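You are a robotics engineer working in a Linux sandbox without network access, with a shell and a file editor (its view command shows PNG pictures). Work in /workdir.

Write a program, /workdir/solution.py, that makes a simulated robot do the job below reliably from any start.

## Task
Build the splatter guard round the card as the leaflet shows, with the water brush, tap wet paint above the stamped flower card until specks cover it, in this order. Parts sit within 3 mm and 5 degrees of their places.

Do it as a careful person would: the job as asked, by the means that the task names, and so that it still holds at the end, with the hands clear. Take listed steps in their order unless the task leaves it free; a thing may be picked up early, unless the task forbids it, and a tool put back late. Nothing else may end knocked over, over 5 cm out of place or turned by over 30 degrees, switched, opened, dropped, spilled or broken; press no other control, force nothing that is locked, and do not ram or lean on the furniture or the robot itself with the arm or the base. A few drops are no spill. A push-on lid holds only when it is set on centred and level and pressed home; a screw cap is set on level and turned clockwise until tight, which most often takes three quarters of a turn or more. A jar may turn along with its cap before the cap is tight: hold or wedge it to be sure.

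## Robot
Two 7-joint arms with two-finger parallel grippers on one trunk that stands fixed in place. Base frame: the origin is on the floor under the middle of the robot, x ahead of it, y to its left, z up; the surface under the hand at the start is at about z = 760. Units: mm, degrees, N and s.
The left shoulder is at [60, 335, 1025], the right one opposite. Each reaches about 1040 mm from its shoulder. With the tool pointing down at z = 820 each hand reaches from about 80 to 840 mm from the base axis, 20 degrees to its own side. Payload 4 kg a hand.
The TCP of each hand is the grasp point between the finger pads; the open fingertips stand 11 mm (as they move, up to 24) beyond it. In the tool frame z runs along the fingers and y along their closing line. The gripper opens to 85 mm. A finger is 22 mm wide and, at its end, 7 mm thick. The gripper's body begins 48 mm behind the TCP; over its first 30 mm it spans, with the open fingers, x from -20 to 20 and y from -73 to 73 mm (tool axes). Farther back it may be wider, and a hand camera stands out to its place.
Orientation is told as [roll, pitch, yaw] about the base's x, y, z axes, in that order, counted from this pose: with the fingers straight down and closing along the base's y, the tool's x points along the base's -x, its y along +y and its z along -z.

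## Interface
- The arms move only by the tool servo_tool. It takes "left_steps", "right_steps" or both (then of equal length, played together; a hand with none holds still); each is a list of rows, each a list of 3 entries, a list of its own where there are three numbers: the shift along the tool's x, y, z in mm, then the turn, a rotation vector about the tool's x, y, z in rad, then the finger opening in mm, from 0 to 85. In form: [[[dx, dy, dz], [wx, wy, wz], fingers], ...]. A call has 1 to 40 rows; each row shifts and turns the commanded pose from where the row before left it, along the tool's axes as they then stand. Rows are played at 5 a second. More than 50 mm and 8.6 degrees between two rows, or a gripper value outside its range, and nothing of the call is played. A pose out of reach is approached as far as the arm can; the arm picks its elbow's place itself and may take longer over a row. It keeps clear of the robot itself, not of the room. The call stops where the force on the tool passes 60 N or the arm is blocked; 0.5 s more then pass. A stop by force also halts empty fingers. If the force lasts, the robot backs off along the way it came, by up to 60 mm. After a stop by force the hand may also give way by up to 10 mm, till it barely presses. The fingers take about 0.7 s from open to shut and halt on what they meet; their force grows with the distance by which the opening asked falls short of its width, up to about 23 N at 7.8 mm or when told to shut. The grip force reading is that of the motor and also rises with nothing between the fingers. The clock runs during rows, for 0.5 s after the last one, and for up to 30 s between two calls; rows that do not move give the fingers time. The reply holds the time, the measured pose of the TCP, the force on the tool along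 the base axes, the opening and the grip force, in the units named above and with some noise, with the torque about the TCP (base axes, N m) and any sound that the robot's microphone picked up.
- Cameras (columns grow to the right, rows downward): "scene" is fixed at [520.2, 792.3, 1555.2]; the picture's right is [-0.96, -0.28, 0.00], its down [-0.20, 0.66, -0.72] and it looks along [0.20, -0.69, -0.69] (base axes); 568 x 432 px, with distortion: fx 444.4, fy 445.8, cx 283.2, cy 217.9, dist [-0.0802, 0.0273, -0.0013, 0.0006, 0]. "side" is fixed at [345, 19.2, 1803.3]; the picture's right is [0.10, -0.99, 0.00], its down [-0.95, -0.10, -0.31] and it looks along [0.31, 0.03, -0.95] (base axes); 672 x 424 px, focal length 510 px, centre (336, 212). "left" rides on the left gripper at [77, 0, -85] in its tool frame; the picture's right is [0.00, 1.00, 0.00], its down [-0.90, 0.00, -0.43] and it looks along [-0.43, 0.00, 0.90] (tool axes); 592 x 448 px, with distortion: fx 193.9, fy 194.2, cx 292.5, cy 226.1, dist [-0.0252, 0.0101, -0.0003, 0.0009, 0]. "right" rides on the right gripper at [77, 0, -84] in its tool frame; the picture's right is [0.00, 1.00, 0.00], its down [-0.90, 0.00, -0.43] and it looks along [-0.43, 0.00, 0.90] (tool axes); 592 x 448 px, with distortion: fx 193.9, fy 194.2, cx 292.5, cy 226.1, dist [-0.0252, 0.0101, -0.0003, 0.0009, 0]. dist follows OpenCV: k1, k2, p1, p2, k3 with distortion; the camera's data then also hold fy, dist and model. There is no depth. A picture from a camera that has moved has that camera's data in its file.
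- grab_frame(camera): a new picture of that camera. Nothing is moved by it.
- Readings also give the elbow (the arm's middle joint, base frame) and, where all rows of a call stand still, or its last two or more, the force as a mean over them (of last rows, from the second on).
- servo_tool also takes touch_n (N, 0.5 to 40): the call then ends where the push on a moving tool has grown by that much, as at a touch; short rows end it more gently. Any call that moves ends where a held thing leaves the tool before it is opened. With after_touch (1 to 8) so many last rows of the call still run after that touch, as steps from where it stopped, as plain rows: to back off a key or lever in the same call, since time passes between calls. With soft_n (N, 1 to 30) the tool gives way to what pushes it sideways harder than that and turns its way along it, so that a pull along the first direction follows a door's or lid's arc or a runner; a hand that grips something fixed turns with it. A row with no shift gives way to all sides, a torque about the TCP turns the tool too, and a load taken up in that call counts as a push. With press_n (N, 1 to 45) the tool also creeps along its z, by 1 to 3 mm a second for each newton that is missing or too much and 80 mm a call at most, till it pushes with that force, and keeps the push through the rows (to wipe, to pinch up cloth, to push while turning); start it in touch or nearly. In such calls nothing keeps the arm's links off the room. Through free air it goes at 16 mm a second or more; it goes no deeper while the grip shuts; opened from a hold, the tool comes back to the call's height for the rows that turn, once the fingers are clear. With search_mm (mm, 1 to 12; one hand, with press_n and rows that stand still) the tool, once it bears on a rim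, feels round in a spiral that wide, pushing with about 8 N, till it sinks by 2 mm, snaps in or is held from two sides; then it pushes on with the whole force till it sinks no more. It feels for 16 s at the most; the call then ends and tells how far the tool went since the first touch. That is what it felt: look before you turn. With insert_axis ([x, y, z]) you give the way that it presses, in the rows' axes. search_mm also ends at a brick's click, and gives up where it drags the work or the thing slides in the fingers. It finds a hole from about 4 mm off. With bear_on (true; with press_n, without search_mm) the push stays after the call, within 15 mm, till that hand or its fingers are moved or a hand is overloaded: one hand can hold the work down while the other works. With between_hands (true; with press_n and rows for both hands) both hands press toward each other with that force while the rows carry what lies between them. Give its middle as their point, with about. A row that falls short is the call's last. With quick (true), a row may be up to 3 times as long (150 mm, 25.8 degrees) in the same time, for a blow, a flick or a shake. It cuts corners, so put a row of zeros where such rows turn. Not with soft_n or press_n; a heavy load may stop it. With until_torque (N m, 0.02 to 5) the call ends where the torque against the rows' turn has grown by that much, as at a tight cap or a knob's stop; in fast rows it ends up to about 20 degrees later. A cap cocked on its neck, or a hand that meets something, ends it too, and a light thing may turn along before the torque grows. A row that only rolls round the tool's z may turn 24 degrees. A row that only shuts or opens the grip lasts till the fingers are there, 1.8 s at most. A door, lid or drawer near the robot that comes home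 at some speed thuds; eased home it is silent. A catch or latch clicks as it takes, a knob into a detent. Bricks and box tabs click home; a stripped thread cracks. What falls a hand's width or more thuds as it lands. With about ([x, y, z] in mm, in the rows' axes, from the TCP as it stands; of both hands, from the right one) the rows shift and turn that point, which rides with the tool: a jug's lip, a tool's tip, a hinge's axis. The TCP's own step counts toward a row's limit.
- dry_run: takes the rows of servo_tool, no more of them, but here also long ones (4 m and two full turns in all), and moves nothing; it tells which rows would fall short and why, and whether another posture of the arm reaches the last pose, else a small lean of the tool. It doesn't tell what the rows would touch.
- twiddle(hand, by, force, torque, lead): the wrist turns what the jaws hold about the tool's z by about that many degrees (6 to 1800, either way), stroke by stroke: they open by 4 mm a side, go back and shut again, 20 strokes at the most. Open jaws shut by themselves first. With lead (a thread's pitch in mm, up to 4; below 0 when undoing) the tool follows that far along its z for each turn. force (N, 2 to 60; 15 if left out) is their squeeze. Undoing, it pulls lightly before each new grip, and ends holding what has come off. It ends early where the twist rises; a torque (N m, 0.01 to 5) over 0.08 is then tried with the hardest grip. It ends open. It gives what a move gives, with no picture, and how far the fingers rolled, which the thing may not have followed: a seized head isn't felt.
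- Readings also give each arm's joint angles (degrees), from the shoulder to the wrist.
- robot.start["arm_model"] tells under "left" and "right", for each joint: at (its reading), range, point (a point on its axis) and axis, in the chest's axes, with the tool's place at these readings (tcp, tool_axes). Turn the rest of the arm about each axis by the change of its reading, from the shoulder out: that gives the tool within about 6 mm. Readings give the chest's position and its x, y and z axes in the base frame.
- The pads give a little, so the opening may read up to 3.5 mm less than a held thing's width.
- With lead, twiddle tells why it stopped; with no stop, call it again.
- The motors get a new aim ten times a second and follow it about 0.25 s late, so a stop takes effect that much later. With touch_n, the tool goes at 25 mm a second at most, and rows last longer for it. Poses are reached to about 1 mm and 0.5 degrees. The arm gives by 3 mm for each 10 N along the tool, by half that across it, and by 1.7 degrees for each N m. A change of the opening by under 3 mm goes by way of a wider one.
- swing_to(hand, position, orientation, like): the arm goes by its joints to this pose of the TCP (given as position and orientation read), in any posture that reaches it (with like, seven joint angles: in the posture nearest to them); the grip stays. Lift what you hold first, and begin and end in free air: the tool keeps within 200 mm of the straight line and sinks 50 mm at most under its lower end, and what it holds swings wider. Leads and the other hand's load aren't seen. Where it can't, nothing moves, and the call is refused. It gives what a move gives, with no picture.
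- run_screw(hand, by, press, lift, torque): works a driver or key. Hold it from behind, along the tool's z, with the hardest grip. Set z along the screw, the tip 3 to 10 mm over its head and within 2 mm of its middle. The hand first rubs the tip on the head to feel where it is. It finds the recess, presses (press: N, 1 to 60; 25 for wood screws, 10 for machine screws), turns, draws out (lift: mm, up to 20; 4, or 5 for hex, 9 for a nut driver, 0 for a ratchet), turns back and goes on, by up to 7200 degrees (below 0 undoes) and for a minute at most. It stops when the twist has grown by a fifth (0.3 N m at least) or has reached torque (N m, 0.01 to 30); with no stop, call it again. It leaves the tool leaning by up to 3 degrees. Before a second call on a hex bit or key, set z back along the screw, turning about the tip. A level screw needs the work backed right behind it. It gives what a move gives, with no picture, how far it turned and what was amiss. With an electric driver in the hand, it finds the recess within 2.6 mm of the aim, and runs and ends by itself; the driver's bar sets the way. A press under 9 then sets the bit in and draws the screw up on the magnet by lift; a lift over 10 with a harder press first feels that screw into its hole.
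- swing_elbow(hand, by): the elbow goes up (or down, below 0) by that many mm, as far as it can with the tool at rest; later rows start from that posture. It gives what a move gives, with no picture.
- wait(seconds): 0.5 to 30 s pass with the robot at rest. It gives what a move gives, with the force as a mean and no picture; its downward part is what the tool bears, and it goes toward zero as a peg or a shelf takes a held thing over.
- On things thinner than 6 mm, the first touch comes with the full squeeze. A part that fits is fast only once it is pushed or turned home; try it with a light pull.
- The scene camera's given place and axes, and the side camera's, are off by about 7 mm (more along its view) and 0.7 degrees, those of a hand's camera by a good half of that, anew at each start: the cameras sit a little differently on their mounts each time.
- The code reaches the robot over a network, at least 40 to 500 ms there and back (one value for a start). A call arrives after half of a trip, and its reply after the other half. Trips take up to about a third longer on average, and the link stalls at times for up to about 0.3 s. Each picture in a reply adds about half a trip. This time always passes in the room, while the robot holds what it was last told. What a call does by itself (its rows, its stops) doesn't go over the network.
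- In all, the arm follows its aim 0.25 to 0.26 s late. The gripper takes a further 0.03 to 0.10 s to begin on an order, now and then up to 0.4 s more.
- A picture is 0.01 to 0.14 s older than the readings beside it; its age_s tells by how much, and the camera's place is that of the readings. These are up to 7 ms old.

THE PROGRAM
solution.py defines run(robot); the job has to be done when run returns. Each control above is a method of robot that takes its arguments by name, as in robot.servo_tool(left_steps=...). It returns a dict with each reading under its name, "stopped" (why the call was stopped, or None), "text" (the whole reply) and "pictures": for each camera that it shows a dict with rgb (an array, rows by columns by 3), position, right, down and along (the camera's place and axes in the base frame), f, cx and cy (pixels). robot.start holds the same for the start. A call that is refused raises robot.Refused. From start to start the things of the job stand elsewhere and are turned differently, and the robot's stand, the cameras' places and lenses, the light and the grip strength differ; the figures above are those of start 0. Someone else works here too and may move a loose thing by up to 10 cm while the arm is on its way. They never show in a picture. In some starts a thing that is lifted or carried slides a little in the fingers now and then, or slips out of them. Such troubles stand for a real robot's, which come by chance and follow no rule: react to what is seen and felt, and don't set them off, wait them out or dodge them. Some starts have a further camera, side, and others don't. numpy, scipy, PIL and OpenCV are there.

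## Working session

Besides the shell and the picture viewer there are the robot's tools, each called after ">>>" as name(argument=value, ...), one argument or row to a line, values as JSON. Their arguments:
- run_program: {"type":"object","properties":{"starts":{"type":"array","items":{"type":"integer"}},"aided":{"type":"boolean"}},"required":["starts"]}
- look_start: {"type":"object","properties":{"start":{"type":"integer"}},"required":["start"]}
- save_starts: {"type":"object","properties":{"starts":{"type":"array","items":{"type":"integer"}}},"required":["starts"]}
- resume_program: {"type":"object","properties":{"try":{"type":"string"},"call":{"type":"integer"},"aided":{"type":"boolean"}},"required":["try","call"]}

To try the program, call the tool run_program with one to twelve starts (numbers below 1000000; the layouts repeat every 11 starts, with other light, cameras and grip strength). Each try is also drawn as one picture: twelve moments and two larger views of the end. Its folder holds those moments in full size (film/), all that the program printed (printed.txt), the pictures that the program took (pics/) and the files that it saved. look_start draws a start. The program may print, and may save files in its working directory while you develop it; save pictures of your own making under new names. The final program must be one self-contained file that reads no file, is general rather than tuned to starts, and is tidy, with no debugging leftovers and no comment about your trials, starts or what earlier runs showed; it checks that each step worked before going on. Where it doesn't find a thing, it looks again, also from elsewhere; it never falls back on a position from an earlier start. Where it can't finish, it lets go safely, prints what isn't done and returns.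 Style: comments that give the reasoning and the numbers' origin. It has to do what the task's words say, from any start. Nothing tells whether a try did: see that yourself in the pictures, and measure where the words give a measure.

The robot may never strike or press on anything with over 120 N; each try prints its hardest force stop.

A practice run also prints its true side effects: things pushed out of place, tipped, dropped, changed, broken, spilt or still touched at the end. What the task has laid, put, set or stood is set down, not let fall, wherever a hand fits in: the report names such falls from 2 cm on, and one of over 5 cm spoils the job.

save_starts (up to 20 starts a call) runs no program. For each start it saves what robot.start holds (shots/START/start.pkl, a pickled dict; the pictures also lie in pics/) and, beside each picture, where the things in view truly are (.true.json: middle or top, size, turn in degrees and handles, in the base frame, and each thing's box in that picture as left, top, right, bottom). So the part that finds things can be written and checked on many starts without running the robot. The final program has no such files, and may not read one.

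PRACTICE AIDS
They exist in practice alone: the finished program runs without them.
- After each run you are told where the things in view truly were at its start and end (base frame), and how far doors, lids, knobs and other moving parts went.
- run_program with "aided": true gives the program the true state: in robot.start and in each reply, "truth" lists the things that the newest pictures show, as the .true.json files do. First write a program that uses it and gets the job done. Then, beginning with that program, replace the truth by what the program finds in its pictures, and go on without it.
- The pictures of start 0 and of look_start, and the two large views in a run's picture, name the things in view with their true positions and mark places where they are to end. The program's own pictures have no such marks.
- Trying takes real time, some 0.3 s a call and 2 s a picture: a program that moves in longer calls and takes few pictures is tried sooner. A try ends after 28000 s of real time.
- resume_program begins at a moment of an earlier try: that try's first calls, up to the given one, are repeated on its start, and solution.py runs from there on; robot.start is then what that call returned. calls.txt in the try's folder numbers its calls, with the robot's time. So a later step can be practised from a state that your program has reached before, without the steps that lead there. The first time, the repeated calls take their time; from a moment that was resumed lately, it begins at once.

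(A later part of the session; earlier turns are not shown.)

```bash
cd /workdir && sed -n 1,520p solution.py
```

```text
"""Build the splatter guard round the card, then spatter the card with the water brush.

1. Survey. The hand cameras calibrate themselves on marks on the table. Each
   thing is then found by laying a model of its edges over their pictures.
2. Guard. In the leaflet's order: two posts, the back panel, two side panels,
   the brace and the rod. Each part is measured again in the fingers, felt into
   its joint, and looked at in its place before the next one is fetched.
3. Paint. The left hand squeezes the brush wet, loads it in the palette and
   taps it on the right hand's fingers above the card, until a close look shows
   specks all over the card. The brush is laid back and the guard looked over.

A step that does not work out raises Trouble. The hands then get clear, what is
lost is looked for, and the step is done again. The sizes of the things are
fixed here; where they stand comes from the pictures of this run alone.
"""

import collections
import contextlib
import functools
import itertools

import cv2
import numpy as np
from scipy import ndimage, optimize
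from scipy.spatial.transform import Rotation

# ---------------------------------------------------------------- geometry
# Lengths are mm, angles degrees, poses 4 x 4 matrices in the base frame.

X, Y, Z = np.eye(3)


class Trouble(Exception):
    """A step did not work out; the text tells which."""


def first(items):
    return items[0]


def unit(v):
    v = np.asarray(v, float)
    return v / np.maximum(np.linalg.norm(v, axis=-1, keepdims=True), 1e-12)


def pose(place=(0, 0, 0), axes=None):
    T = np.eye(4)
    T[:3, 3] = place
    if axes is not None:
        T[:3, :3] = axes
    return T


def shift(x=0.0, y=0.0, z=0.0):
    return pose((x, y, z))


def turn(axis, degrees):
    return pose(axes=Rotation.from_rotvec(unit(axis) * np.radians(degrees)).as_matrix())


def level(x, y, z, yaw):
    """The pose of a thing that lies level."""
    return shift(x, y, z) @ turn(Z, yaw)


def nudge(v):
    """The small motion with shift v[:3] and rotation vector v[3:] (degrees)."""
    return pose(v[:3], Rotation.from_rotvec(np.radians(v[3:6])).as_matrix())


def as_nudge(T):
    return np.r_[T[:3, 3], np.degrees(Rotation.from_matrix(T[:3, :3]).as_rotvec())]


def inv(T):
    return pose(-T[:3, :3].T @ T[:3, 3], T[:3, :3].T)


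def apply(T, points):
    return np.asarray(points, float) @ T[:3, :3].T + T[:3, 3]


def heading(v):
    return np.degrees(np.arctan2(v[1], v[0]))


def bearing(degrees):
    return np.array([np.cos(np.radians(degrees)), np.sin(np.radians(degrees)), 0.0])


def wrap(degrees, period=360.0):
    return (degrees + period / 2) % period - period / 2


def angle(a, b):
    return np.degrees(np.arccos(np.clip(unit(a) @ unit(b), -1, 1)))


def apart(A, B):
    """Distance and angle between two poses."""
    v = as_nudge(inv(A) @ B)
    return np.linalg.norm(v[:3]), np.linalg.norm(v[3:])


# A tool pose is told by its lean from straight down and its twist about the
# upright. Twist 0 has the camera on the far side, which is the middle of the
# last joint's range; moves that keep the twist continuous never wind it up.
DOWN = pose(axes=np.diag([1.0, -1.0, -1.0]))


def leaning(place, lean, twist):
    return shift(*place) @ nudge(np.r_[0, 0, 0, lean[0], lean[1], 0]) @ turn(Z, twist) @ DOWN


def tool(place, tilt=0.0, toward=0.0, twist=0.0):
    """The pose whose fingers point `tilt` off straight down, to the heading `toward`."""
    return leaning(place, tilt * bearing(toward - 90), twist)


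def lean_and_twist(T):
    lean = unit(np.cross(-Z, T[:3, 2])) * angle(-Z, T[:3, 2])
    upright = Rotation.from_rotvec(-np.radians(lean)).apply(T[:3, 0].copy())
    return lean[:2], heading(upright)


def jaws(place, along, closing):
    """The tool pose with the fingers along one direction, closing along another."""
    z = unit(along)
    y = unit(closing - z * (z @ closing))
    return pose(place, np.column_stack([np.cross(y, z), y, z]))


# ---------------------------------------------------------------- the hand's shape

TABLE = 760.0        # height of the table, as the task gives it
MAT = TABLE + 3      # top of the cutting mat
SHOULDER = {"left": np.array([60.0, 332.0, 1025.0]), "right": np.array([60.0, -332.0, 1025.0])}
WRIST = 310.0        # from the TCP back to the wrist's middle (arm model)
# A hand camera's place and axes in the tool frame, as the task gives them.
CAMERA = pose((76.8, 0, -85), np.array([[0, 1, 0], [-0.902, 0, -0.4317], [-0.4317, 0, 0.902]]).T)


def fingertip(opening):
    """How far the fingertips stand beyond the TCP: they swing on an arc from 11 to 24."""
    return float(np.interp(opening, [0, 28, 45, 59, 72, 85], [24.3, 23.5, 21.8, 19.3, 15.8, 11.0]))


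@functools.lru_cache(maxsize=None)
def hand_boxes(opening, slices=1):
    """Boxes (low corner, high corner) in the tool frame that enclose the hand.

    Pads and body follow the task's figures, the links and the rest the hand's
    outline in the other hand's camera. More slices follow the links more closely.
    """
    g, t = opening / 2, fingertip(opening)
    crank = np.radians(39 - 0.54 * opening)
    knuckle = np.array([30.6 + 31.7 * np.cos(crank), -83.5 + 31.7 * np.sin(crank)])
    side = [((-11, g, t - 38), (11, g + 7, t)), ((-8, g + 7, t - 40), (8, g + 12.5, t - 7))]
    for a, b, half in (((g + 7.5, t - 44.5), (g + 25.5, t - 51), 13.5), ((g + 25.5, t - 51), knuckle, 13.5),
                       ((13.2, -77.5), (g + 7.5, t - 44.5), 19.5)):
        joints = np.linspace(a, b, slices + 1)
        for p, q in zip(joints, joints[1:]):
            side.append(((-half, *(np.minimum(p, q) - 5.5)), (half, *(np.maximum(p, q) + 5.5))))
    boxes = side + [((x0, -y1, z0), (x1, -y0, z1)) for (x0, y0, z0), (x1, y1, z1) in side]
    return np.array(boxes + [((-20, -knuckle[0] - 5.5, -100), (20, knuckle[0] + 5.5, -63)),
                             ((-38, -38, -240), (38, 38, -80)),
                             ((-47, -47, -355), (47, 47, -240)),
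                             ((-56, -16, -125), (-35, 16, -78)),
                             ((35, -48, -180), (86, 48, -128)),
                             ((60, -16, -120), (100, 16, -79))], float)


def finger_boxes(opening):
    """The part of the hand that its own camera sees."""
    return hand_boxes(opening, 4)[:-5]


def ray_hits(origin, points, boxes, short=0.0):
    """Which lines of sight from origin to the points enter a box over `short` before they end."""
    d = points - origin
    length = np.linalg.norm(d, axis=-1)
    enter, leave = -np.inf, np.inf
    for k in range(3):
        rate = 1 / np.where(np.abs(d[:, k]) < 1e-9, 1e-9, d[:, k])
        a, b = np.outer(boxes[:, 0, k] - origin[k], rate), np.outer(boxes[:, 1, k] - origin[k], rate)
        enter, leave = np.maximum(enter, np.minimum(a, b)), np.minimum(leave, np.maximum(a, b))
    return ((enter < leave) & (leave > 0) & (enter * length < length - short)).any(0)


# ---------------------------------------------------------------- pictures

class Eye:
    """What has been learnt about one hand's camera in this run."""

    def __init__(self):
        self.mount = np.eye(4)      # from its stated place to its true one
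        self.gain = np.ones(3, np.float32)      # undoes its colour cast
        self.hand_masks = {}

    def balance(self, pictures):
        """Table and mat are grey and fill most of these pictures, so their median is the cast."""
        logs = np.concatenate([np.log(p.rgb[::4, ::4].reshape(-1, 3) + 1.0) for p in pictures])
        logs = logs[(logs.min(1) > np.log(70)) & (logs.max(1) < np.log(235))]
        tint = logs - logs.mean(1, keepdims=True)
        cast = np.median(tint, 0)
        cast = np.median(tint[np.linalg.norm(tint - cast, axis=1) < 0.1], 0)
        self.gain = np.exp(-cast).astype(np.float32)


def stated_camera(data):
    axes = np.column_stack([data["right"], data["down"], data["along"]])
    return pose(data["position"], Rotation.from_matrix(axes).as_matrix())


class Picture:
    """A hand camera's picture, with its lens and its pose."""

    def __init__(self, data, eye, opening, hands=(), stated=None):
        self.eye, self.opening = eye, opening
        self.hands = list(hands)        # (pose, boxes) of each hand at that moment: they hide things
        self.rgb = np.ascontiguousarray(data["rgb"], np.uint8)
        self.maps = {}
        self.claimed = np.zeros(self.rgb.shape[:2], np.uint8)       # in a search: 1 on the edges of known things
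        self.stated = stated_camera(data) if stated is None else stated
        self.focal = np.array([data["f"], data.get("fy", data["f"])])
        self.centre = np.array([data["cx"], data["cy"]]) - 0.5      # stated from the corner of pixel 0
        self.dist = np.asarray(data.get("dist", np.zeros(5)), float)

    @property
    def camera(self):
        return self.stated @ self.eye.mount

    @property
    def place(self):
        return self.camera[:3, 3]

    def distort(self, x, y):
        k1, k2, p1, p2, k3 = self.dist
        r = np.minimum(x * x + y * y, 6.0)
        return np.stack([x * k + 2 * p1 * x * y + p2 * (r + 2 * x * x),
                         y * k + 2 * p2 * x * y + p1 * (r + 2 * y * y)], -1)

    def project(self, points, camera=None):
        p = apply(inv(self.camera if camera is None else camera), points)
        depth = np.maximum(p[..., 2], 1.0)
        x, y = np.clip(p[..., 0] / depth, -4, 4), np.clip(p[..., 1] / depth, -4, 4)
        return self.distort(x, y) * self.focal + self.centre

    def rays(self, pixels, camera=None):
        want = (np.asarray(pixels, float) - self.centre) / self.focal
        xy = want.copy()
        for _ in range(5):
            xy += want - self.distort(xy[..., 0], xy[..., 1])
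        axes = (self.camera if camera is None else camera)[:3, :3]
        return unit(np.concatenate([xy, np.ones_like(xy[..., :1])], -1)) @ axes.T

    def grey(self):
        return self.rgb.mean(2, dtype=np.float32)

    def balanced(self):
        return self.rgb * self.eye.gain

    def map(self, name):
        """A derived image by its name in MAPS, made once."""
        if name not in self.maps:
            self.maps[name] = np.ascontiguousarray(MAPS[name](self), np.float32)
        return self.maps[name]

    def hand_mask(self):
        """The pixels that the camera's own hand may cover."""
        key = round(self.opening / 2)
        if key not in self.eye.hand_masks:
            rows, cols = self.rgb.shape[:2]
            grid = np.stack(np.meshgrid(np.arange(0.5, cols, 2), np.arange(0.5, rows, 2)), -1)
            camera = CAMERA @ self.eye.mount
            far = camera[:3, 3] + 400 * self.rays(grid.reshape(-1, 2), camera)
            boxes = finger_boxes(self.opening) + np.array([[-2.5], [2.5]])
            mask = ray_hits(camera[:3, 3], far, boxes).reshape(grid.shape[:2]).astype(np.uint8)
            self.eye.hand_masks[key] = cv2.resize(mask, (cols, rows), interpolation=cv2.INTER_NEAREST) > 0
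        return self.eye.hand_masks[key]

    def shows(self, pixels):
        """Which pixels lie in the picture and clear of the hand."""
        rows, cols = self.rgb.shape[:2]
        u, v = np.rint(pixels[..., 0]).astype(int), np.rint(pixels[..., 1]).astype(int)
        inside = (u > 1) & (v > 1) & (u < cols - 2) & (v < rows - 2)
        return inside & ~self.hand_mask()[np.clip(v, 0, rows - 1), np.clip(u, 0, cols - 1)]


def ramp(value, low, high):
    """A soft threshold: 0 at `low`, 1 at `high`."""
    return np.clip((value - low) / (high - low), 0, 1)


def hollow(image, width):
    """How far each pixel lies under its surroundings, for spots and lines narrower than `width` pixels."""
    return cv2.morphologyEx(image, cv2.MORPH_BLACKHAT, np.ones((width, width), np.uint8))


def smoothed(picture, width):
    """The picture's brightness without the bright lines that are narrower than `width` pixels."""
    return ndimage.grey_opening(picture.map("light"), width)


# Colours are told by log ratios, which shade and exposure hardly change.
# warm (red over blue): wood and board 0.5 to 0.9, card 0.2, table 0, panels about -0.2.
# green (over the mean of red and blue): rail and knobs over 0.2, pink paint far below 0.
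MAPS = {
    "log": lambda p: np.log(cv2.GaussianBlur(p.balanced(), (0, 0), 0.7) + 6),
    "light": lambda p: p.map("log").mean(2),
    "warm": lambda p: p.map("log") @ np.float32([1, 0, -1]),
    "green": lambda p: p.map("log") @ np.float32([-0.5, 1, -0.5]),
    "channels": lambda p: cv2.GaussianBlur(p.balanced(), (0, 0), 0.5) @ np.float32(
        [[0.3, 0.9, -0.6], [0.5, 0, 1.2], [0.2, -0.9, -0.6]]),
    "wood": lambda p: ramp(p.map("warm") + 0.2 * ramp(p.rgb[..., 0], 235, 250), 0.25, 0.45)     # glare clips the red
    * ramp(p.map("green"), 0.3, 0.2) * ramp(p.map("green"), -0.15, -0.05),
    "teal": lambda p: ramp(p.map("green") - 0.5 * p.map("warm"), 0.2, 0.33) * ramp(p.map("green"), 0.08, 0.14),
    "greenish": lambda p: ramp(p.map("green") - 0.5 * p.map("warm"), 0.08, 0.16),
    # The panels are half clear: they look 0.1 bluer than grey over the mat, and neither grey nor brown over wood.
    "cyan": lambda p: p.map("log") @ np.float32([-1, 1.3, -0.3]),
    "tinted": lambda p: 0.3 + 0.7 * ramp(np.abs(p.map("cyan")), 0.03, 0.075) * (1 - p.map("wood")),
    "crimson": lambda p: ramp(p.map("green"), -0.05, -0.15),
    "dark": lambda p: ramp(hollow(p.map("light"), 19), 0.2, 0.55),
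    "black": lambda p: ramp(ndimage.maximum_filter(smoothed(p, 3), 11) - p.map("light"), 0.2, 0.45),
    "fair": lambda p: (1 - p.map("dark")) * ramp(hollow(-p.map("light"), 19), -0.3, 0.25),
    # The card is brighter than what lies round it, and wider than the mat's grid lines.
    "paper": lambda p: ramp(smoothed(p, 5) - ndimage.minimum_filter(p.map("light"), 13), 0.12, 0.25),
    "any": lambda p: np.ones(p.rgb.shape[:2]),
}


def sample(image, pixels, how=cv2.INTER_LINEAR):
    """The image's values at any array of pixel places."""
    flat = np.asarray(pixels, np.float32).reshape(-1, 2)
    padded = np.zeros((len(flat) // 1024 + 1, 1024, 2), np.float32)     # remap takes maps under 32767 a side
    padded.reshape(-1, 2)[:len(flat)] = flat
    out = cv2.remap(image, padded, None, how, borderMode=cv2.BORDER_REPLICATE)
    return out.reshape(-1, *image.shape[2:])[:len(flat)].reshape(*np.shape(pixels)[:-1], *image.shape[2:])


def plane_grid(xs, ys, z):
    return np.stack(np.meshgrid(xs, ys, [z], indexing="ij"), -1)[:, :, 0]


def meet(origins, rays, weights):
    """The points nearest to bundles of rays; the arrays run over views, then points."""
    across = (np.eye(3) - rays[..., :, None] * rays[..., None, :]) * weights[..., None, None]
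    pull = (across @ origins[:, None, :, None]).sum(0)
    return np.linalg.solve(across.sum(0) + 1e-9 * np.eye(3), pull)[..., 0]


# ---------------------------------------------------------------- camera calibration
# A hand camera sits some 4 mm off its stated place, and the joints of the
# guard have under 1 mm of play. The mount is found by asking that marks on the
# table, seen from several sides, stay in one place.

def track_marks(pictures, marks, reach, unique):
    """Match a level patch round each mark from the first picture into the others."""
    half = 12 if unique else 8
    patch = plane_grid(np.arange(-half, half + 1), np.arange(-half, half + 1), 0)
    span = np.arange(-half - reach, half + reach + 1)
    window = plane_grid(span, span, 0)
    pixels = np.zeros((len(pictures), len(marks), 2))
    seen = np.zeros(pixels.shape[:2], bool)
    pixels[0], seen[0] = pictures[0].project(marks), True
    templates = sample(pictures[0].grey(), pictures[0].project(marks[:, None, None] + patch), cv2.INTER_CUBIC)
    for k, picture in enumerate(pictures[1:], 1):
        at = picture.project(marks[:, None, None] + window)
        windows = sample(picture.grey(), at, cv2.INTER_CUBIC)
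        clear = picture.shows(at[:, reach:-reach:4, reach:-reach:4]).all((1, 2))
        offsets = np.zeros_like(marks)
        for i in np.flatnonzero(clear):
            c = cv2.matchTemplate(windows[i], templates[i], cv2.TM_CCOEFF_NORMED)
            a, b = np.unravel_index(c.argmax(), c.shape)
            if c[a, b] < 0.8 or not (0 < a < 2 * reach and 0 < b < 2 * reach):
                continue
            if unique:      # the mat's grid repeats, so a wide search needs a peak that stands alone
                rest = c.copy()
                rest[max(a - 4, 0):a + 5, max(b - 4, 0):b + 5] = -1
                if 1 - rest.max() < 1.5 * (1 - c[a, b]) + 0.03:
                    continue
            n = c[a - 1:a + 2, b - 1:b + 2].astype(float)
            mixed = (n[0, 0] + n[2, 2] - n[0, 2] - n[2, 0]) / 4
            bend = -np.array([[n[0, 1] - 2 * n[1, 1] + n[2, 1], mixed], [mixed, n[1, 0] - 2 * n[1, 1] + n[1, 2]]])
            if np.linalg.eigvalsh(bend)[0] > 0.012:
                step = np.linalg.solve(bend, [(n[2, 1] - n[0, 1]) / 2, (n[1, 2] - n[1, 0]) / 2])
                offsets[i, :2], seen[k, i] = np.array([a, b]) - reach + step, True
        pixels[k] = picture.project(marks + offsets)
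    keep = seen.sum(0) >= 3
    return pixels[:, keep], seen[:, keep]


def calibrate(pictures, middle):
    """Set the camera's mount; returns the number of marks that agree and their misfit in pixels."""
    eye = pictures[0].eye
    span = np.arange(-220, 221)
    grid = plane_grid(middle[0] + span, middle[1] + span, MAT)
    at = pictures[0].project(grid)
    views = sum(p.shows(p.project(grid[::4, ::4])).astype(np.uint8) for p in pictures)
    usable = pictures[0].shows(at) & (cv2.resize(views, grid.shape[1::-1]) >= 3)
    usable = cv2.erode(usable.astype(np.uint8), np.ones((21, 21), np.uint8))
    plan = cv2.GaussianBlur(np.sqrt(sample(pictures[0].grey(), at)), (0, 0), 1.2)
    corners = cv2.goodFeaturesToTrack(plan, 400, 0.002, 9, mask=usable, blockSize=7)
    if corners is None:
        return 0, np.inf
    corners = corners[:, 0].astype(int)
    marks = grid[corners[:, 1], corners[:, 0]]

    def misfit(v):
        cameras = [p.stated @ nudge(v) for p in pictures]
        rays = np.array([r @ c[:3, :3].T for r, c in zip(own_rays, cameras)])
        points = meet(np.array([c[:3, 3] for c in cameras]), rays, seen.astype(float))
        shown = np.array([p.project(points, c) for p, c in zip(pictures, cameras)])
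        return (shown - pixels) * seen[..., None], points[:, 2]

    def residuals(v):       # most marks lie on the mat, which steadies the scale
        off, heights = misfit(v)
        return np.r_[off[seen].ravel(), 0.1 * (heights - MAT), scale * v / spread]

    v = np.zeros(6)
    spread = np.array([3, 3, 7, 0.3, 0.3, 0.3])      # the stated size of the mount's error
    for reach, unique, scale in ((24, True, 1.0), (4, False, 0.3), (2, False, 0.2)):
        eye.mount = nudge(v)
        pixels, seen = track_marks(pictures, marks, reach, unique)
        if seen.shape[1] < 4:
            return 0, np.inf
        own_rays = [p.rays(q, np.eye(4)) for p, q in zip(pictures, pixels)]
        for loss in ("soft_l1", "cauchy"):
            v = optimize.least_squares(residuals, v, loss=loss, f_scale=scale, x_scale=spread, max_nfev=25).x
    eye.mount = nudge(v)
    eye.hand_masks.clear()
    worst = np.linalg.norm(misfit(v)[0], axis=2).max(0)
    return int((worst < 0.7).sum()), float(np.median(worst))


# ---------------------------------------------------------------- shapes and their fit to pictures

PLAIN, OUTLINE, DARK = range(3)     # an edge shows anyhow; only as an outline; as the lip of a dark gap


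class Shape:
    """A thing as solid boxes (for clearance and hiding) and points along its edges (for fitting)."""

    def __init__(self, name, colour, spacing, ends=("any", np.inf), proof=0.62):
        self.name, self.colour, self.spacing = name, colour, spacing
        self.ends = ends                        # another colour, and from how far along x it has that
        self.proof = proof                      # the share of its edges that must be seen to believe in it
        self.boxes = np.zeros((0, 2, 3))
        self.cores = np.zeros((0, 2, 3))        # boxes that lie wholly inside it
        self.edges = np.zeros((0, 13))          # point, direction, normals of the two faces, kind
        self.spots = []                         # (colour, points) that tell it from things of like outline

    def skin(self):
        return skin(self.boxes)

    def line(self, a, b, face, other, kind=PLAIN):
        """For a DARK edge, `face` is the lit face and `other` looks into the gap."""
        a, b = np.array(a, float), np.array(b, float)
        n = max(2, int(np.linalg.norm(b - a) / self.spacing + 0.43))
        rows = [np.r_[a + f * (b - a), unit(b - a), face, other, kind] for f in (np.arange(n) + 0.7) / (n + 0.4)]
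        self.edges = np.vstack([self.edges, rows])
        return self

    def spot(self, colour, *points):
        self.spots.append((colour, np.array(points, float)))
        return self

    def solid(self, low, high, inset=(0.05, 0.05, 0.05)):
        low, high = np.minimum(low, high), np.maximum(low, high)
        self.boxes = np.concatenate([self.boxes, [[low, high]]])
        self.cores = np.concatenate([self.cores, [[low + inset, high - inset]]])
        return self

    def prism(self, corners, z0, z1, axes=np.eye(3), kind=PLAIN):
        """The edges of a counter-clockwise polygon drawn out along the third of `axes`."""
        u, v, w = np.array(axes, float)
        ring = [x * u + y * v for x, y in corners]
        normals = [unit(np.cross(b - a, np.cross(u, v))) for a, b in zip(ring, ring[1:] + ring[:1])]
        for i, (a, b) in enumerate(zip(ring, ring[1:] + ring[:1])):
            self.line(a + z1 * w, b + z1 * w, w, normals[i], kind)
            self.line(a + z0 * w, b + z0 * w, -w, normals[i], kind)
            if np.cross(normals[i - 1], normals[i]) @ np.cross(u, v) > 0 and z1 - z0 > 2:
                self.line(a + z0 * w, a + z1 * w, normals[i - 1], normals[i], kind)
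        return self

    def block(self, low, high):
        (x0, y0, z0), (x1, y1, z1) = low, high
        return self.solid(low, high).prism([(x0, y0), (x1, y0), (x1, y1), (x0, y1)], z0, z1)

    def rim(self, centre, axis, radius, of="end", n=12):
        """The round edge of an end, of a hole, or of a collar where a barrel turns dark."""
        axis = np.array(axis, float)
        u = np.roll(axis, 1)
        for a in np.arange(n) * 2 * np.pi / n:
            out = np.cos(a) * u + np.sin(a) * np.cross(axis, u)
            faces = {"end": (*axis, *out, PLAIN), "hole": (*axis, *-out, DARK), "collar": (*out, *axis, DARK)}[of]
            self.edges = np.vstack([self.edges, np.r_[centre + radius * out, np.cross(axis, out), faces]])
        return self

    def barrel(self, axis, start, end, radius, end_radius=None):
        """A round part on one of the shape's own axes."""
        end_radius = radius if end_radius is None else end_radius
        u, v = np.roll(axis, 1), np.roll(axis, 2)
        for a in np.arange(16) * np.pi / 8:
            left, out, right = (np.cos(b) * u + np.sin(b) * v for b in (a - np.pi / 16, a, a + np.pi / 16))
            self.line(start * axis + radius * out, end * axis + end_radius * out, left, right, OUTLINE)
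        wide = max(radius, end_radius)
        inset = (wide - 0.68 * min(radius, end_radius)) * (u + v) + 0.05
        return self.solid(start * axis - wide * (u + v), end * axis + wide * (u + v), inset)

    def square_hole(self, x, y, z, half):
        for u in (X, Y, -X, -Y):
            middle, along = np.array([x, y, z]) + half * u, half * np.cross(Z, u)
            self.line(middle - along, middle, Z, -u, DARK).line(middle, middle + along, Z, -u, DARK)
        return self
```

```bash
cd /workdir && grep -n -i -E "trial|\brun [0-9]|start [0-9]|earlier run|practice|truth|debug|TODO|open\(|imwrite|\.save|pickle" solution.py
```

```text
(no output)
```

```bash
cd /workdir && sed -n 520,1000p solution.py
```

```text
def skin(boxes, spacing=6.0):
    """Points all over the faces of some boxes."""
    points = []
    for low, high in boxes:
        lines = [np.linspace(a, b, int(np.ceil((b - a) / spacing)) + 1) for a, b in zip(low, high)]
        for k in range(3):
            face = [line[[0, -1]] if i == k else line for i, line in enumerate(lines)]
            points.append(np.stack(np.meshgrid(*face), -1).reshape(-1, 3))
    return np.unique(np.vstack(points).round(1), axis=0)


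def inside(T, boxes, points, margin=0.0):
    local = apply(inv(T), points)[:, None]
    return ((local > boxes[:, 0] - margin) & (local < boxes[:, 1] + margin)).all(2).any(1)


def edges_in_view(shape, T, picture, others=()):
    """The rows of shape.edges that the picture can show, and which of them are outline."""
    e = shape.edges
    origin = apply(inv(T), picture.place)
    toward = unit(origin - e[:, :3])
    first, second = (toward * e[:, 6:9]).sum(1), (toward * e[:, 9:12]).sum(1)
    outline = (first > 0) != (second > 0)
    # A crease beside a face seen almost edge-on melts into the outline next to it.
    crease = np.minimum(first, second) > 0.12
    keep = np.choose(e[:, 12].astype(int), [outline | crease, outline, first > 0.25])
    keep[keep] = ~ray_hits(origin, e[keep, :3], shape.cores, 0.3)
    points = apply(T, e[:, :3])
    at = picture.project(points)
    keep &= (at > 3).all(1) & (at < np.array(picture.rgb.shape[1::-1]) - 4).all(1)
    if others:
        keep &= sample(picture.claimed, at, cv2.INTER_NEAREST) == 0
    for U, boxes in [*picture.hands, *others]:
        back = inv(U)
        keep[keep] = ~ray_hits(apply(back, picture.place), apply(back, points[keep]), boxes, 1.0)
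    return e[keep], outline[keep] & (e[keep, 12] != DARK)


def find_edges(shape, T, picture, edges, outline, reach):
    """Search across each edge point, `reach` mm either way.

    Gives the offset found (pixels), its weight, and how the offset changes
    as the point moves (pixels per mm).
    """
    points = apply(T, edges[:, :3])
    at = picture.project(points)
    rates = np.stack([picture.project(points + d) - at for d in (X, Y, Z)], -1)
    dark = edges[:, 12] == DARK
    outward = (edges[:, 9:12] + edges[:, 6:9] * ~dark[:, None]) @ T[:3, :3].T
    along = np.einsum("nij,nj->ni", rates, edges[:, 3:6] @ T[:3, :3].T)
    across = unit(along)[:, ::-1] * [1, -1]
    across *= np.where(np.einsum("ni,nij,nj->n", across, rates, outward) < 0, -1, 1)[:, None]
    rate = np.einsum("ni,nij->nj", across, rates)
    scale = np.linalg.norm(rate, axis=1)
    wide = np.maximum(reach * scale, 1.5)
    limit = np.ceil(min(wide.max(), 25)) + 2
    steps = np.arange(-limit, limit + 0.1, 0.5)
    line = at[:, None] + steps[:, None] * across[:, None]
    beside = [line + k * unit(along)[:, None] for k in (-1.2, 0, 1.2)]      # three lines even out the grain
    profile = sum(sample(picture.map("channels"), pixels, cv2.INTER_CUBIC) for pixels in beside) / 3
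    slope = (profile[:, 2:] - profile[:, :-2]) / (profile[..., 0].mean(1)[:, None, None] + 25)
    strength = np.where(dark[:, None], np.maximum(-slope[..., 0], 0), np.linalg.norm(slope, axis=2))
    at_end = np.abs(edges[:, 0]) > shape.ends[1]
    own = sample(picture.map(shape.colour), line)
    own[at_end] = sample(picture.map(shape.ends[0]), line[at_end])
    before, here, after = strength[:, 2:-4], strength[:, 3:-3], strength[:, 4:-2]
    inner, outer, steps = own[:, :-8], own[:, 8:], steps[4:-4]
    # An edge counts by its contrast, up to a point, and only with the thing's colour on its inner side.
    worth = ramp(here, 0.012, 0.05) * (0.6 + 0.4 * ramp(here, 0.05, 0.25)) * (here >= before) * (here > after) * inner
    choice = worth * (1 + outline[:, None] * (inner - outer)) * np.exp(-0.8 * (steps / wide[:, None]) ** 2)
    n, best = np.arange(len(at)), (choice * (np.abs(steps) <= wide[:, None])).argmax(1)
    a, b, c = before[n, best], here[n, best], after[n, best]
    offset = steps[best] + np.clip(0.25 * (c - a) / np.maximum(2 * b - a - c, 1e-9), -0.5, 0.5)
    # Points that crowd in the picture count less; a coloured end, which nothing else resembles, counts double.
    crowding = np.minimum(np.linalg.norm(along, axis=1) * shape.spacing / 2.5, 1) * (1 + at_end)
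    return offset, worth[n, best] * (np.abs(offset) <= wide + 0.5), rate, crowding


def fit(shape, T, pictures, freedom, reaches=(5, 3, 1.5, 1), others=(), axes=None):
    """Move the shape, or a rigid list of (shape, offset), from T onto its edges in the pictures.

    `freedom` holds how far T may be off: along three axes (mm) and about them
    (degrees); the base's axes unless others are given. Returns the pose and the
    share of the edge points in view that lie on an edge.
    """
    parts = shape if isinstance(shape, list) else [(shape, np.eye(4))]
    axes = np.eye(3) if axes is None else axes
    freedom = np.asarray(freedom, float)
    start, v = T, np.zeros(6)
    for reach in reaches:
        found = []
        for picture, (part, place) in itertools.product(pictures, parts):
            rest = [(T @ at, other.cores) for other, at in parts if at is not place]
            edges, outline = edges_in_view(part, T @ place, picture, [*others, *rest])
            if len(edges) > 5:
                offset, worth, rate, crowding = find_edges(part, T @ place, picture, edges, outline, reach)
                lever = np.radians(np.cross(apply(place, edges[:, :3]) @ T[:3, :3].T, rate))
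                found.append(np.column_stack([offset, worth, crowding, rate @ axes, lever @ axes]))
        if not found:
            return start, 0.0
        found = np.vstack(found)
        offset, worth, crowding, J = found[:, 0], found[:, 1], found[:, 2], found[:, 3:] * freedom
        wide = np.maximum(reach * np.linalg.norm(found[:, 3:6], axis=1), 1.5)
        step = np.zeros(6)
        for tight in (1.0, 0.6, 0.4, 0.3, 0.3):
            weight = 2 * worth * crowding / (1 + ((offset - J @ step) / (tight * wide)) ** 2) ** 2
            step = np.linalg.solve(J.T @ (J * weight[:, None]) + np.eye(6), J.T @ (weight * offset) - v)
        v += step
        move = nudge(np.r_[axes @ (v * freedom)[:3], axes @ (v * freedom)[3:]])
        T = pose(start[:3, 3] + move[:3, 3], move[:3, :3] @ start[:3, :3])
    on_edge = ramp(worth, 0.05, 0.4) * ramp(np.abs(offset - J @ step), 1.3, 0.7)
    return T, float(on_edge @ crowding / max(crowding.sum(), 12))


def refit(shape, known, rivals, pictures, freedom, others, axes=None):
    """Fit the shape where it is thought to be, and from rival poses, which count if clearly better."""
    T, score = fit(shape, known, pictures, freedom, (3, 1.5, 1), others, axes)
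    rivals = [fit(shape, U, pictures, 3 * np.array(freedom), (5, 3, 1.5, 1), others, axes) for U in rivals]
    # A freer fit must do better by 0.08 than the tight one, and a distant one by as much again.
    ranked = [(rival - 0.08 - 0.08 * ramp(max(apart(U, known)), 2, 6), U, rival) for U, rival in rivals]
    return max([(score, T, score), *ranked], key=first)[1:]


# ---------------------------------------------------------------- searching for things

def layer(points):
    return 3 * np.rint(points[:, 2] / 3)


class Relief:
    """Where several pictures agree on an edge or a colour, in level layers over a part of the table.

    Each picture is laid onto each layer. Only what truly lies at that height
    comes to the same place from all sides, so shadows and print don't count.
    """

    HEADINGS = 8

    def __init__(self, pictures, low, high, step=2.0):
        self.pictures, self.step = pictures, step
        self.xs, self.ys = np.arange(low[0], high[0], step), np.arange(low[1], high[1], step)
        self.layers = {}

    def coarser(self):
        return Relief(self.pictures, (self.xs[0], self.ys[0]), (self.xs[-1], self.ys[-1]), 1.7 * self.step)

    def agreed(self, z, name, measure):
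        if (z, name) not in self.layers:
            self.layers[z, name] = self.mean_view(z, name, measure)
        return self.layers[z, name]

    def mean_view(self, z, name, measure):
        grid = plane_grid(self.xs, self.ys, z)
        total, count = 0, 0
        for picture in self.pictures:
            at = picture.project(grid)
            # A flat line of sight smears the layer and is often blocked.
            steep = (picture.place[2] - z) / np.linalg.norm(grid - picture.place, axis=2)
            weight = (picture.shows(at) * ramp(steep, 0.25, 0.6)).astype(np.float32)
            if name == "log":
                weight *= 1 - sample(picture.claimed, at, cv2.INTER_NEAREST)
            total, count = total + weight * measure(sample(picture.map(name), at)), count + weight
        return total / np.maximum(count, min(len(self.pictures), 3) / 1.5)

    def edges(self, z):
        def by_heading(plan):
            dx, dy = (cv2.Sobel(plan, -1, *order, scale=1 / 8) for order in ((0, 1), (1, 0)))
            xx, xy, yy = (dx * dx).mean(2), (dx * dy).mean(2), (dy * dy).mean(2)
            across = [np.sqrt(np.abs(s * s * xx - 2 * s * c * xy + c * c * yy))
                      for c, s, _ in np.float32([bearing(180 * k / self.HEADINGS) for k in range(self.HEADINGS)])]
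            return np.array([ramp(a - 1.5 * across[k - self.HEADINGS // 2], 0.005, 0.04) for k, a in enumerate(across)])

        return self.agreed(z, "log", by_heading)

    def colour(self, z, name):
        return self.agreed(z, name, lambda plan: plan)

    def mean_at(self, layers, points):
        """For each place on the table, the mean of the layers at the points' offsets from it."""
        total = np.zeros((len(self.xs), len(self.ys)), np.float32)
        for plan, (i, j) in zip(layers, np.rint(points[:, :2] / self.step).astype(int)):
            there = plan[max(i, 0):i if i < 0 else None, max(j, 0):j if j < 0 else None]
            total[max(-i, 0):, max(-j, 0):][:there.shape[0], :there.shape[1]] += there
        return total / len(points)

    def likeness(self, shape, T):
        """How well the shape, at the height and turn of T, fits each place."""
        e = shape.edges
        along, first, second = (e[:, k:k + 3] @ T[:3, :3].T for k in (3, 6, 9))
        on_top = np.choose(e[:, 12].astype(int), [np.maximum(first[:, 2], second[:, 2]) > 0.6,
                                                  first[:, 2] * second[:, 2] < 0, first[:, 2] > 0.6])
        chosen = np.flatnonzero(on_top & (np.abs(along[:, 2]) < 0.75))
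        chosen = chosen[np.linspace(0, len(chosen) - 1, min(len(chosen), 48)).astype(int)]
        points = apply(T, e[chosen, :3])
        ways = np.rint(heading(along[chosen].T) * self.HEADINGS / 180).astype(int) % self.HEADINGS
        score = self.mean_at([self.edges(z)[k] ** 2 for z, k in zip(layer(points), ways)], points)
        body = [(shape.colour, 0.7 * e[chosen[::3], :3])] if shape.colour in ("wood", "teal") else []
        for name, spots in shape.spots + body:
            points = apply(T, spots)
            score *= self.mean_at([self.colour(z, name) for z in layer(points)], points) ** 2
        return score

    def candidates(self, shape, rest, yaws, count):
        """The likeliest (score, pose) of a shape that rests as `rest` does, turned by one of the yaws."""
        best, which = 0, 0
        for yaw in yaws:
            score = self.likeness(shape, turn(Z, yaw) @ rest)
            best, which = np.maximum(best, score), np.where(score > best, yaw, which)
        peaks = np.argwhere((best == ndimage.maximum_filter(best, round(14 / self.step) | 1)) & (best > 0.02))
        peaks = peaks[np.argsort(-best[tuple(peaks.T)])[:count]]
        return [(float(best[i, j]), level(self.xs[i], self.ys[j], 0, which[i, j]) @ rest) for i, j in peaks]


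# ---------------------------------------------------------------- the things
# Their sizes were measured beforehand, the details in close pictures by the hand cameras.

BOARD_TOP = TABLE + 9
SPAN = 80.0              # from the rail's middle to each post


def tenon_and_pin(s):
    return s.block((-4.9, -4.9, -40), (4.9, 4.9, -30)).barrel(Z, 30, 39, 4).barrel(Z, 39, 43, 4, 3).rim(43 * Z, Z, 3)


def post_shape():
    """28 square and 60 tall, a 3.6 groove down each side, a square tenon below, a pin on top."""
    s, half, lip = Shape("post", "wood", 4), 14, 1.8
    for u, v in ((X, Y), (Y, -X), (-X, -Y), (-Y, X)):
        s.solid(lip * (u + v) - 30 * Z, half * (u + v) + 29.4 * Z)
        s.line(half * (u + v) - 30 * Z, half * (u + v) + 28 * Z, u, v)
        for a, b in ((u, v), (v, u)):
            s.line(half * a + lip * b - 30 * Z, half * a + lip * b + 28 * Z, a, -b, DARK)
            for z, up, out, gap in ((-30, -Z, half, lip), (29.6, Z, 13.7, 2.2)):      # the top edges are chamfered
                s.line(out * a + gap * b + z * Z, out * (a + b) + z * Z, up, a)
                s.line(6 * a + gap * b + z * Z, half * a + gap * b + z * Z, up, -b, DARK)
    return tenon_and_pin(s.solid((-5, -5, -30), (5, 5, 30)))


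def board_shape():
    """The parts board: two post holders, slotted blocks for three panels, two cradles for the rod."""
    s = Shape("board", "wood", 7, proof=0.45).block((-115, -115, -9), (115, 115, 0))
    for side in (1, -1):
        s.block((70 * side - 16, -34, 0), (70 * side + 16, -2, 12)).rim([70 * side, -18, 12], Z, 5.4, "hole")
        s.solid((60 * side - 4, -111, 0), (60 * side + 4, -90, 18), (1, 1, 5))
        for y in (100, 62, 24):
            s.solid((45 * side - 10, y - 9, 0), (45 * side + 10, y + 9, 14))
    return s


def long_panel_shape():
    """208 by 73; at +x a tongue that passes over the rail, near -x the notch for the rod."""
    outline = [(-104, -36.5), (96, -36.5), (96, -21.5), (104, -21.5), (104, 36.5),
               (-64.2, 36.5), (-64.2, 18), (-75.2, 18), (-75.2, 36.5), (-104, 36.5)]
    s = Shape("long panel", "any", 5).prism(outline, -1.5, 1.5, (X, Z, Y))
    s.solid((-104, -1.5, -36.5), (96, 1.5, 18)).solid((-64, -1.5, -21.5), (104, 1.5, 36.5))
    return s.solid((-104, -1.5, 17), (-75, 1.5, 36.5))


def palette_shape():
    """170 by 80, in four columns of wells. The tops of its walls are brighter than anything beside them."""
    s = Shape("palette", "any", 5).solid((-85, -40, -15), (85, 40, 0))
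    for side in (1, -1):
        s.line((-81, 40 * side, 0), (81, 40 * side, 0), Z, side * Y, DARK)
        for x in (85, 43.5, 2, -39.5):
            s.line((x * side, -36, 0), (x * side, 36, 0), Z, side * X, DARK)
    return s.spot("crimson", (-33, 20, -11), (-35, 30, -10), (-10, 28, -10))


# The rail's frame is the guard's: on its top face, x away from the card, y along it.
RAIL = Shape("rail", "teal", 5).block((-14, -97, -14), (14, 97, 0))
RAIL.square_hole(0, SPAN, 0, 5.1).square_hole(0, -SPAN, 0, 5.1)
POST = post_shape()
POST_ENDS = tenon_and_pin(Shape("post's ends", "wood", 2).solid((-14, -14, -29.9), (14, 14, 29.9)))
SHORT = Shape("short panel", "any", 4).block((-74.5, -1.5, -29.5), (74.5, 1.5, 29.5))
LONG = long_panel_shape()
for panel, half in ((SHORT, 65), (LONG, 90)):
    panel.spot("tinted", *itertools.product(np.linspace(-half, half, 4), [0], (-22, 0, 22)))
BRACE = Shape("brace", "wood", 5).block((-97, -12, -5), (97, 12, 5))
for end, face in itertools.product((SPAN, -SPAN), (Z, -Z)):
    BRACE.rim(end * X + 5 * face, face, 4.25, "hole")
ROD = Shape("rod", "any", 5, ("greenish", 92.5)).barrel(X, -92, 92, 5).barrel(X, 92, 104, 9).barrel(X, -104, -92, 9)
for end in (X, -X):
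    ROD.rim(103.5 * end, end, 8.5).rim(92 * end, -end, 8.5)
ROD.spot("teal", 98 * X, -98 * X)
BRUSH = Shape("brush", "any", 4, ("black", 52.5), proof=0.66)
BRUSH.barrel(X, -51, 62, 6.5).barrel(X, 62, 80, 6.5, 5).barrel(X, 80, 95, 5, 2)
BRUSH.rim(52 * X, X, 6.5, "collar", 32).rim(-51 * X, -X, 6, n=24)
BRUSH.spot("dark", 58 * X, 70 * X, 80 * X, 88 * X).spot("fair", -45 * X, -15 * X, 15 * X, 40 * X)
BOARD = board_shape()
CARD = Shape("card", "paper", 6, proof=0.78).solid((-108, -44.5, -0.4), (108, 44.5, 0))
for side in (1, -1):
    CARD.line((-108, 44.5 * side, 0), (108, 44.5 * side, 0), Z, side * Y, DARK)
    CARD.line((108 * side, -44.5, 0), (108 * side, 44.5, 0), Z, side * X, DARK)
PALETTE = palette_shape()
JAR = Shape("jar", "any", 5).rim([0, 0, 82], Z, 29.6, n=36)     # of clear glass, so only its mouth shows
JAR.solid((-35, -20, 0), (35, 20, 82)).solid((-20, -35, 0), (20, 35, 82)).solid((-29, -29, 0), (29, 29, 82))
# The leaflet stands just behind the rail and leans back by 17 degrees.
LEAFLET = Shape("leaflet", "any", 5).solid((0, -135, 0), (1, 295, 292))
BEHIND_RAIL = shift(23, 0, -14) @ turn(Y, 17)

# Where the leaflet has the parts, in the rail's frame.
PLACES = {
    "left post": shift(0, SPAN, 30),
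    "right post": shift(0, -SPAN, 30),
    "back": level(0, 0, 29.5, 90),
    "left side": shift(-110.3, SPAN, 22.5),
    "right side": shift(-110.3, -SPAN, 22.5),
    "top": level(0, 0, 65, 90),
    "bar": level(-180, 0, 45.5, 90),
}


# How each thing can rest: its pose over the floor, and the yaws to try, close enough
# that its far ends are off by 3 mm at most.
def rest(height, turned, period, step):
    return shift(z=height) @ turned, np.arange(0, period, step)


FLAT = np.eye(4)
RESTS = {
    RAIL: [rest(14, turn(Z, -90), 180, 3)],
    CARD: [rest(0.4, turn(Z, -90), 180, 3)],
    PALETTE: [rest(15, FLAT, 360, 3)],
    BOARD: [rest(9, FLAT, 360, 2)],
    JAR: [rest(0, FLAT, 1, 1)],
    BRUSH: [rest(6.5, FLAT, 360, 4)],
    ROD: [rest(9, FLAT, 180, 3)],
    BRACE: [rest(5, FLAT, 180, 3), rest(12, turn(X, 90), 180, 3)],
    SHORT: [rest(1.5, turn(X, 90), 180, 3)],
    LONG: [rest(1.5, turn(X, side), 360, 3) for side in (90, -90)],
    # A post stands on its tenon, lies on a face, or leans on something with either end up.
    POST: [rest(40, FLAT, 90, 10), rest(14, turn(Y, 90), 360, 10)]
          + [rest(height, turn(Y, tilt), 360, 10) for height, tilt in ((26, 68), (32, 55), (26, 112), (32, 125))],
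}
# The board's slots and cradles, where a part is looked for first.
RACK = {LONG: [shift(4, 100, 36.5), shift(4, 62, 36.5)], SHORT: [shift(0, 24, 29.5)], ROD: [shift(0, -100.5, 17)]}


def tumbles(shape):
    """Further ways in which a fallen thing may lie: level on a block or on panels, or leaning on something."""
    lying = RESTS[shape][shape is POST][0]
    any_way = range(-72, 91, 18)
    rolls = {LONG: any_way, SHORT: any_way, BRACE: (-45, 0, 45, 90), POST: (-30, 0, 30)}.get(shape, [0])
    pitches = {POST: (0, 15, 35), BRUSH: range(-45, 46, 9)}.get(shape, (0, 7, 14, 21, 29, 38))
    turned = [turn(Y, pitch) @ turn(X, roll) @ lying for pitch, roll in itertools.product(pitches, rolls)]
    return [shift(z=up) @ lying for up in (12, 20, 50, 75)] + [shift(z=-lowest(T, shape.boxes)) @ T for T in turned]


# ---------------------------------------------------------------- moving the arms

HOLD = None                 # in a list of waypoints: a row that stands still
REST = [HOLD, HOLD]         # lets the arm come to rest, so that its reading fits the next picture
OTHER = {"left": "right", "right": "left"}
UPPER_ARM, FOREARM = 421.0, 314.0       # from the arm model
USUAL_POSTURE = [-25, 11, 0, 103, 0, 56, 0]     # elbow up, wrist bent down, the rolling joints mid-range


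def middle_twist(hand, T):
    """The twist that has the last joint mid-range: the forearm's heading, elbow a little outward."""
    return heading(T[:3, 3] - WRIST * T[:3, 2] - SHOULDER[hand]) + (-20 if hand == "left" else 20)


def unwound(hand, T, last_joint=0.0):
    """The pose's twist, give or take whole turns, that goes best with this angle of the last joint."""
    near = middle_twist(hand, T) + (-last_joint if hand == "left" else last_joint)
    return near + wrap(lean_and_twist(T)[1] - near)


def strain(hand, T):
    """How awkward a tool pose is for the arm: about 0 if easy, over 1 near a joint's end."""
    wrist = T[:3, 3] - WRIST * T[:3, 2] - SHOULDER[hand]
    d = np.linalg.norm(wrist)
    if not 270 < d < 728 or wrist[0] < 60:
        return 100.0
    along = (UPPER_ARM ** 2 - FOREARM ** 2 + d ** 2) / (2 * d)
    w = wrist / d
    up = unit(Z - w * w[2])
    swing = np.radians([-50, -25, 0, 25, 50])[:, None]
    elbow = along * w + np.sqrt(UPPER_ARM ** 2 - along ** 2) * (np.cos(swing) * up + np.sin(swing) * np.cross(w, up))
    bend = np.degrees(np.arccos(np.clip(unit(wrist - elbow) @ T[:3, 2], -1, 1))).min()     # joint 6 ends at 117
    twist = abs(wrap(lean_and_twist(T)[1] - middle_twist(hand, T)))                           # joint 7 at 175
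    ends = np.array([(d - 620) / 95, (400 - d) / 105, (bend - 70) / 40, (twist - 50) / 105])
    return float(np.maximum(ends, 0).max() ** 3)


class Arms:
    """Turns lists of waypoints into servo rows. A waypoint is a pose, a finger opening or HOLD."""

    def __init__(self, robot):
        self.robot, self.last = robot, robot.start
        self.eyes = {hand: Eye() for hand in OTHER}
        self.order = {hand: min(85.0, self.opening(hand)) for hand in OTHER}
        self.aim, self.twist = {}, {}
        self.came_from = {hand: self.measured(hand) for hand in OTHER}
        for hand in OTHER:
            self.resync(hand)

    def measured(self, hand):
        axes = Rotation.from_euler("xyz", self.last[hand + "_orientation"], degrees=True).as_matrix()
        return pose(self.last[hand + "_position"], axes @ np.diag([-1.0, 1.0, -1.0]))

    def opening(self, hand):
        return max(float(self.last[hand + "_gripper_width"]), 0.0)

    def force(self, hand):
        return np.array(self.last[hand + "_force"], float)

    def wrist_bend(self, hand):
        return self.last[hand + "_joint angles"][5]

    def path(self, hand, way, step=45.0, swing=8.0):
        """Pose, twist and opening along the waypoints, at most `step` mm and `swing` degrees apart."""
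        path = [(self.aim[hand], self.twist[hand], self.order[hand])]
        for goal in way:
            T, twist, opening = path[-1]
            if np.ndim(goal) == 0:
                path.append((T, twist, opening if goal is HOLD else float(goal)))
                continue
            (lean, now), (new_lean, new) = lean_and_twist(T), lean_and_twist(goal)
            now = twist + wrap(now - twist)
            by = wrap(new - now) if abs(wrap(new - now)) < 12 else unwound(hand, goal) - now
            n = int(np.ceil(max(apart(T, goal)[0] / step, np.hypot(np.linalg.norm(new_lean - lean), by) / swing, 1)))
            while True:
                shares = np.arange(1, n + 1) / n
                poses = [leaning(T[:3, 3] + f * (goal - T)[:3, 3], lean + f * (new_lean - lean), now + f * by)
                         for f in shares]
                if max(apart(a, b)[1] for a, b in zip([T] + poses, poses)) <= swing + 0.3:
                    break
                n += 1
            path += [(U, now + f * by, opening) for U, f in zip(poses, shares)]
        return path

    @staticmethod
    def rows(path):
        steps = [as_nudge(inv(a[0]) @ b[0]) for a, b in zip(path, path[1:])]
        return [[s[:3].tolist(), np.radians(s[3:]).tolist(), end[2]] for s, end in zip(steps, path[1:])]

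    def go_both(self, ways, step=45.0, swing=8.0, **options):
        """Play the hands' waypoints together; returns why they were stopped, or None."""
        plans, self.came_from = {}, {hand: self.measured(hand) for hand in OTHER}
        for hand, way in ways.items():
            path = self.path(hand, way, step, swing)
            plans[hand] = self.rows(path)
            self.aim[hand], self.twist[hand], self.order[hand] = path[-1]
        count = max(map(len, plans.values()))
        for hand, rows in plans.items():
            rows += [[[0, 0, 0], [0, 0, 0], self.order[hand]]] * (count - len(rows))
        for done in range(0, count, 40):        # a call takes 40 rows at most
            steps = {hand + "_steps": rows[done:done + 40] for hand, rows in plans.items()}
            self.last = self.robot.servo_tool(**steps, **options)
            if self.last["stopped"]:
                break
        if self.last["stopped"] or "out of reach" in self.last["text"]:
            for hand in plans:
                self.resync(hand)
        elif not options:
            # Each move ends some 0.7 mm off at random, and the sum of the rows drifts: follow the mean.
            for hand in plans:
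                if len(ways[hand]) > 1 and ways[hand][-1] is HOLD and np.linalg.norm(self.force(hand)) < 2.5:
                    self.aim[hand] = self.aim[hand] @ nudge(0.35 * as_nudge(inv(self.aim[hand]) @ self.measured(hand)))
        return self.last["stopped"]

    def go(self, hand, *way, **options):
        return self.go_both({hand: way}, **options)

    def resync(self, hand):
        """Count the next steps from where the tool is, not from where it was sent."""
        forearm, bend, roll = self.last[hand + "_joint angles"][4:]
        self.aim[hand] = self.measured(hand)
        # With the wrist bent the other way, the forearm's roll undoes part of the last joint's.
        self.twist[hand] = unwound(hand, self.aim[hand], roll + forearm * (bend < 0))

    def touch(self, hand, by, newtons, speed=6.0):
        """Move until something pushes back; a stop comes 0.25 s late, so the speed sets the overshoot."""
        start = self.aim[hand]
        stopped = self.go(hand, shift(*by) @ start, step=speed / 5, touch_n=newtons)
        if stopped:     # the robot leaves its aim on the line, as far along as the tool got
            self.aim[hand] = shift(*(unit(by) * (unit(by) @ (self.measured(hand) - start)[:3, 3]))) @ start
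        return stopped is not None
```

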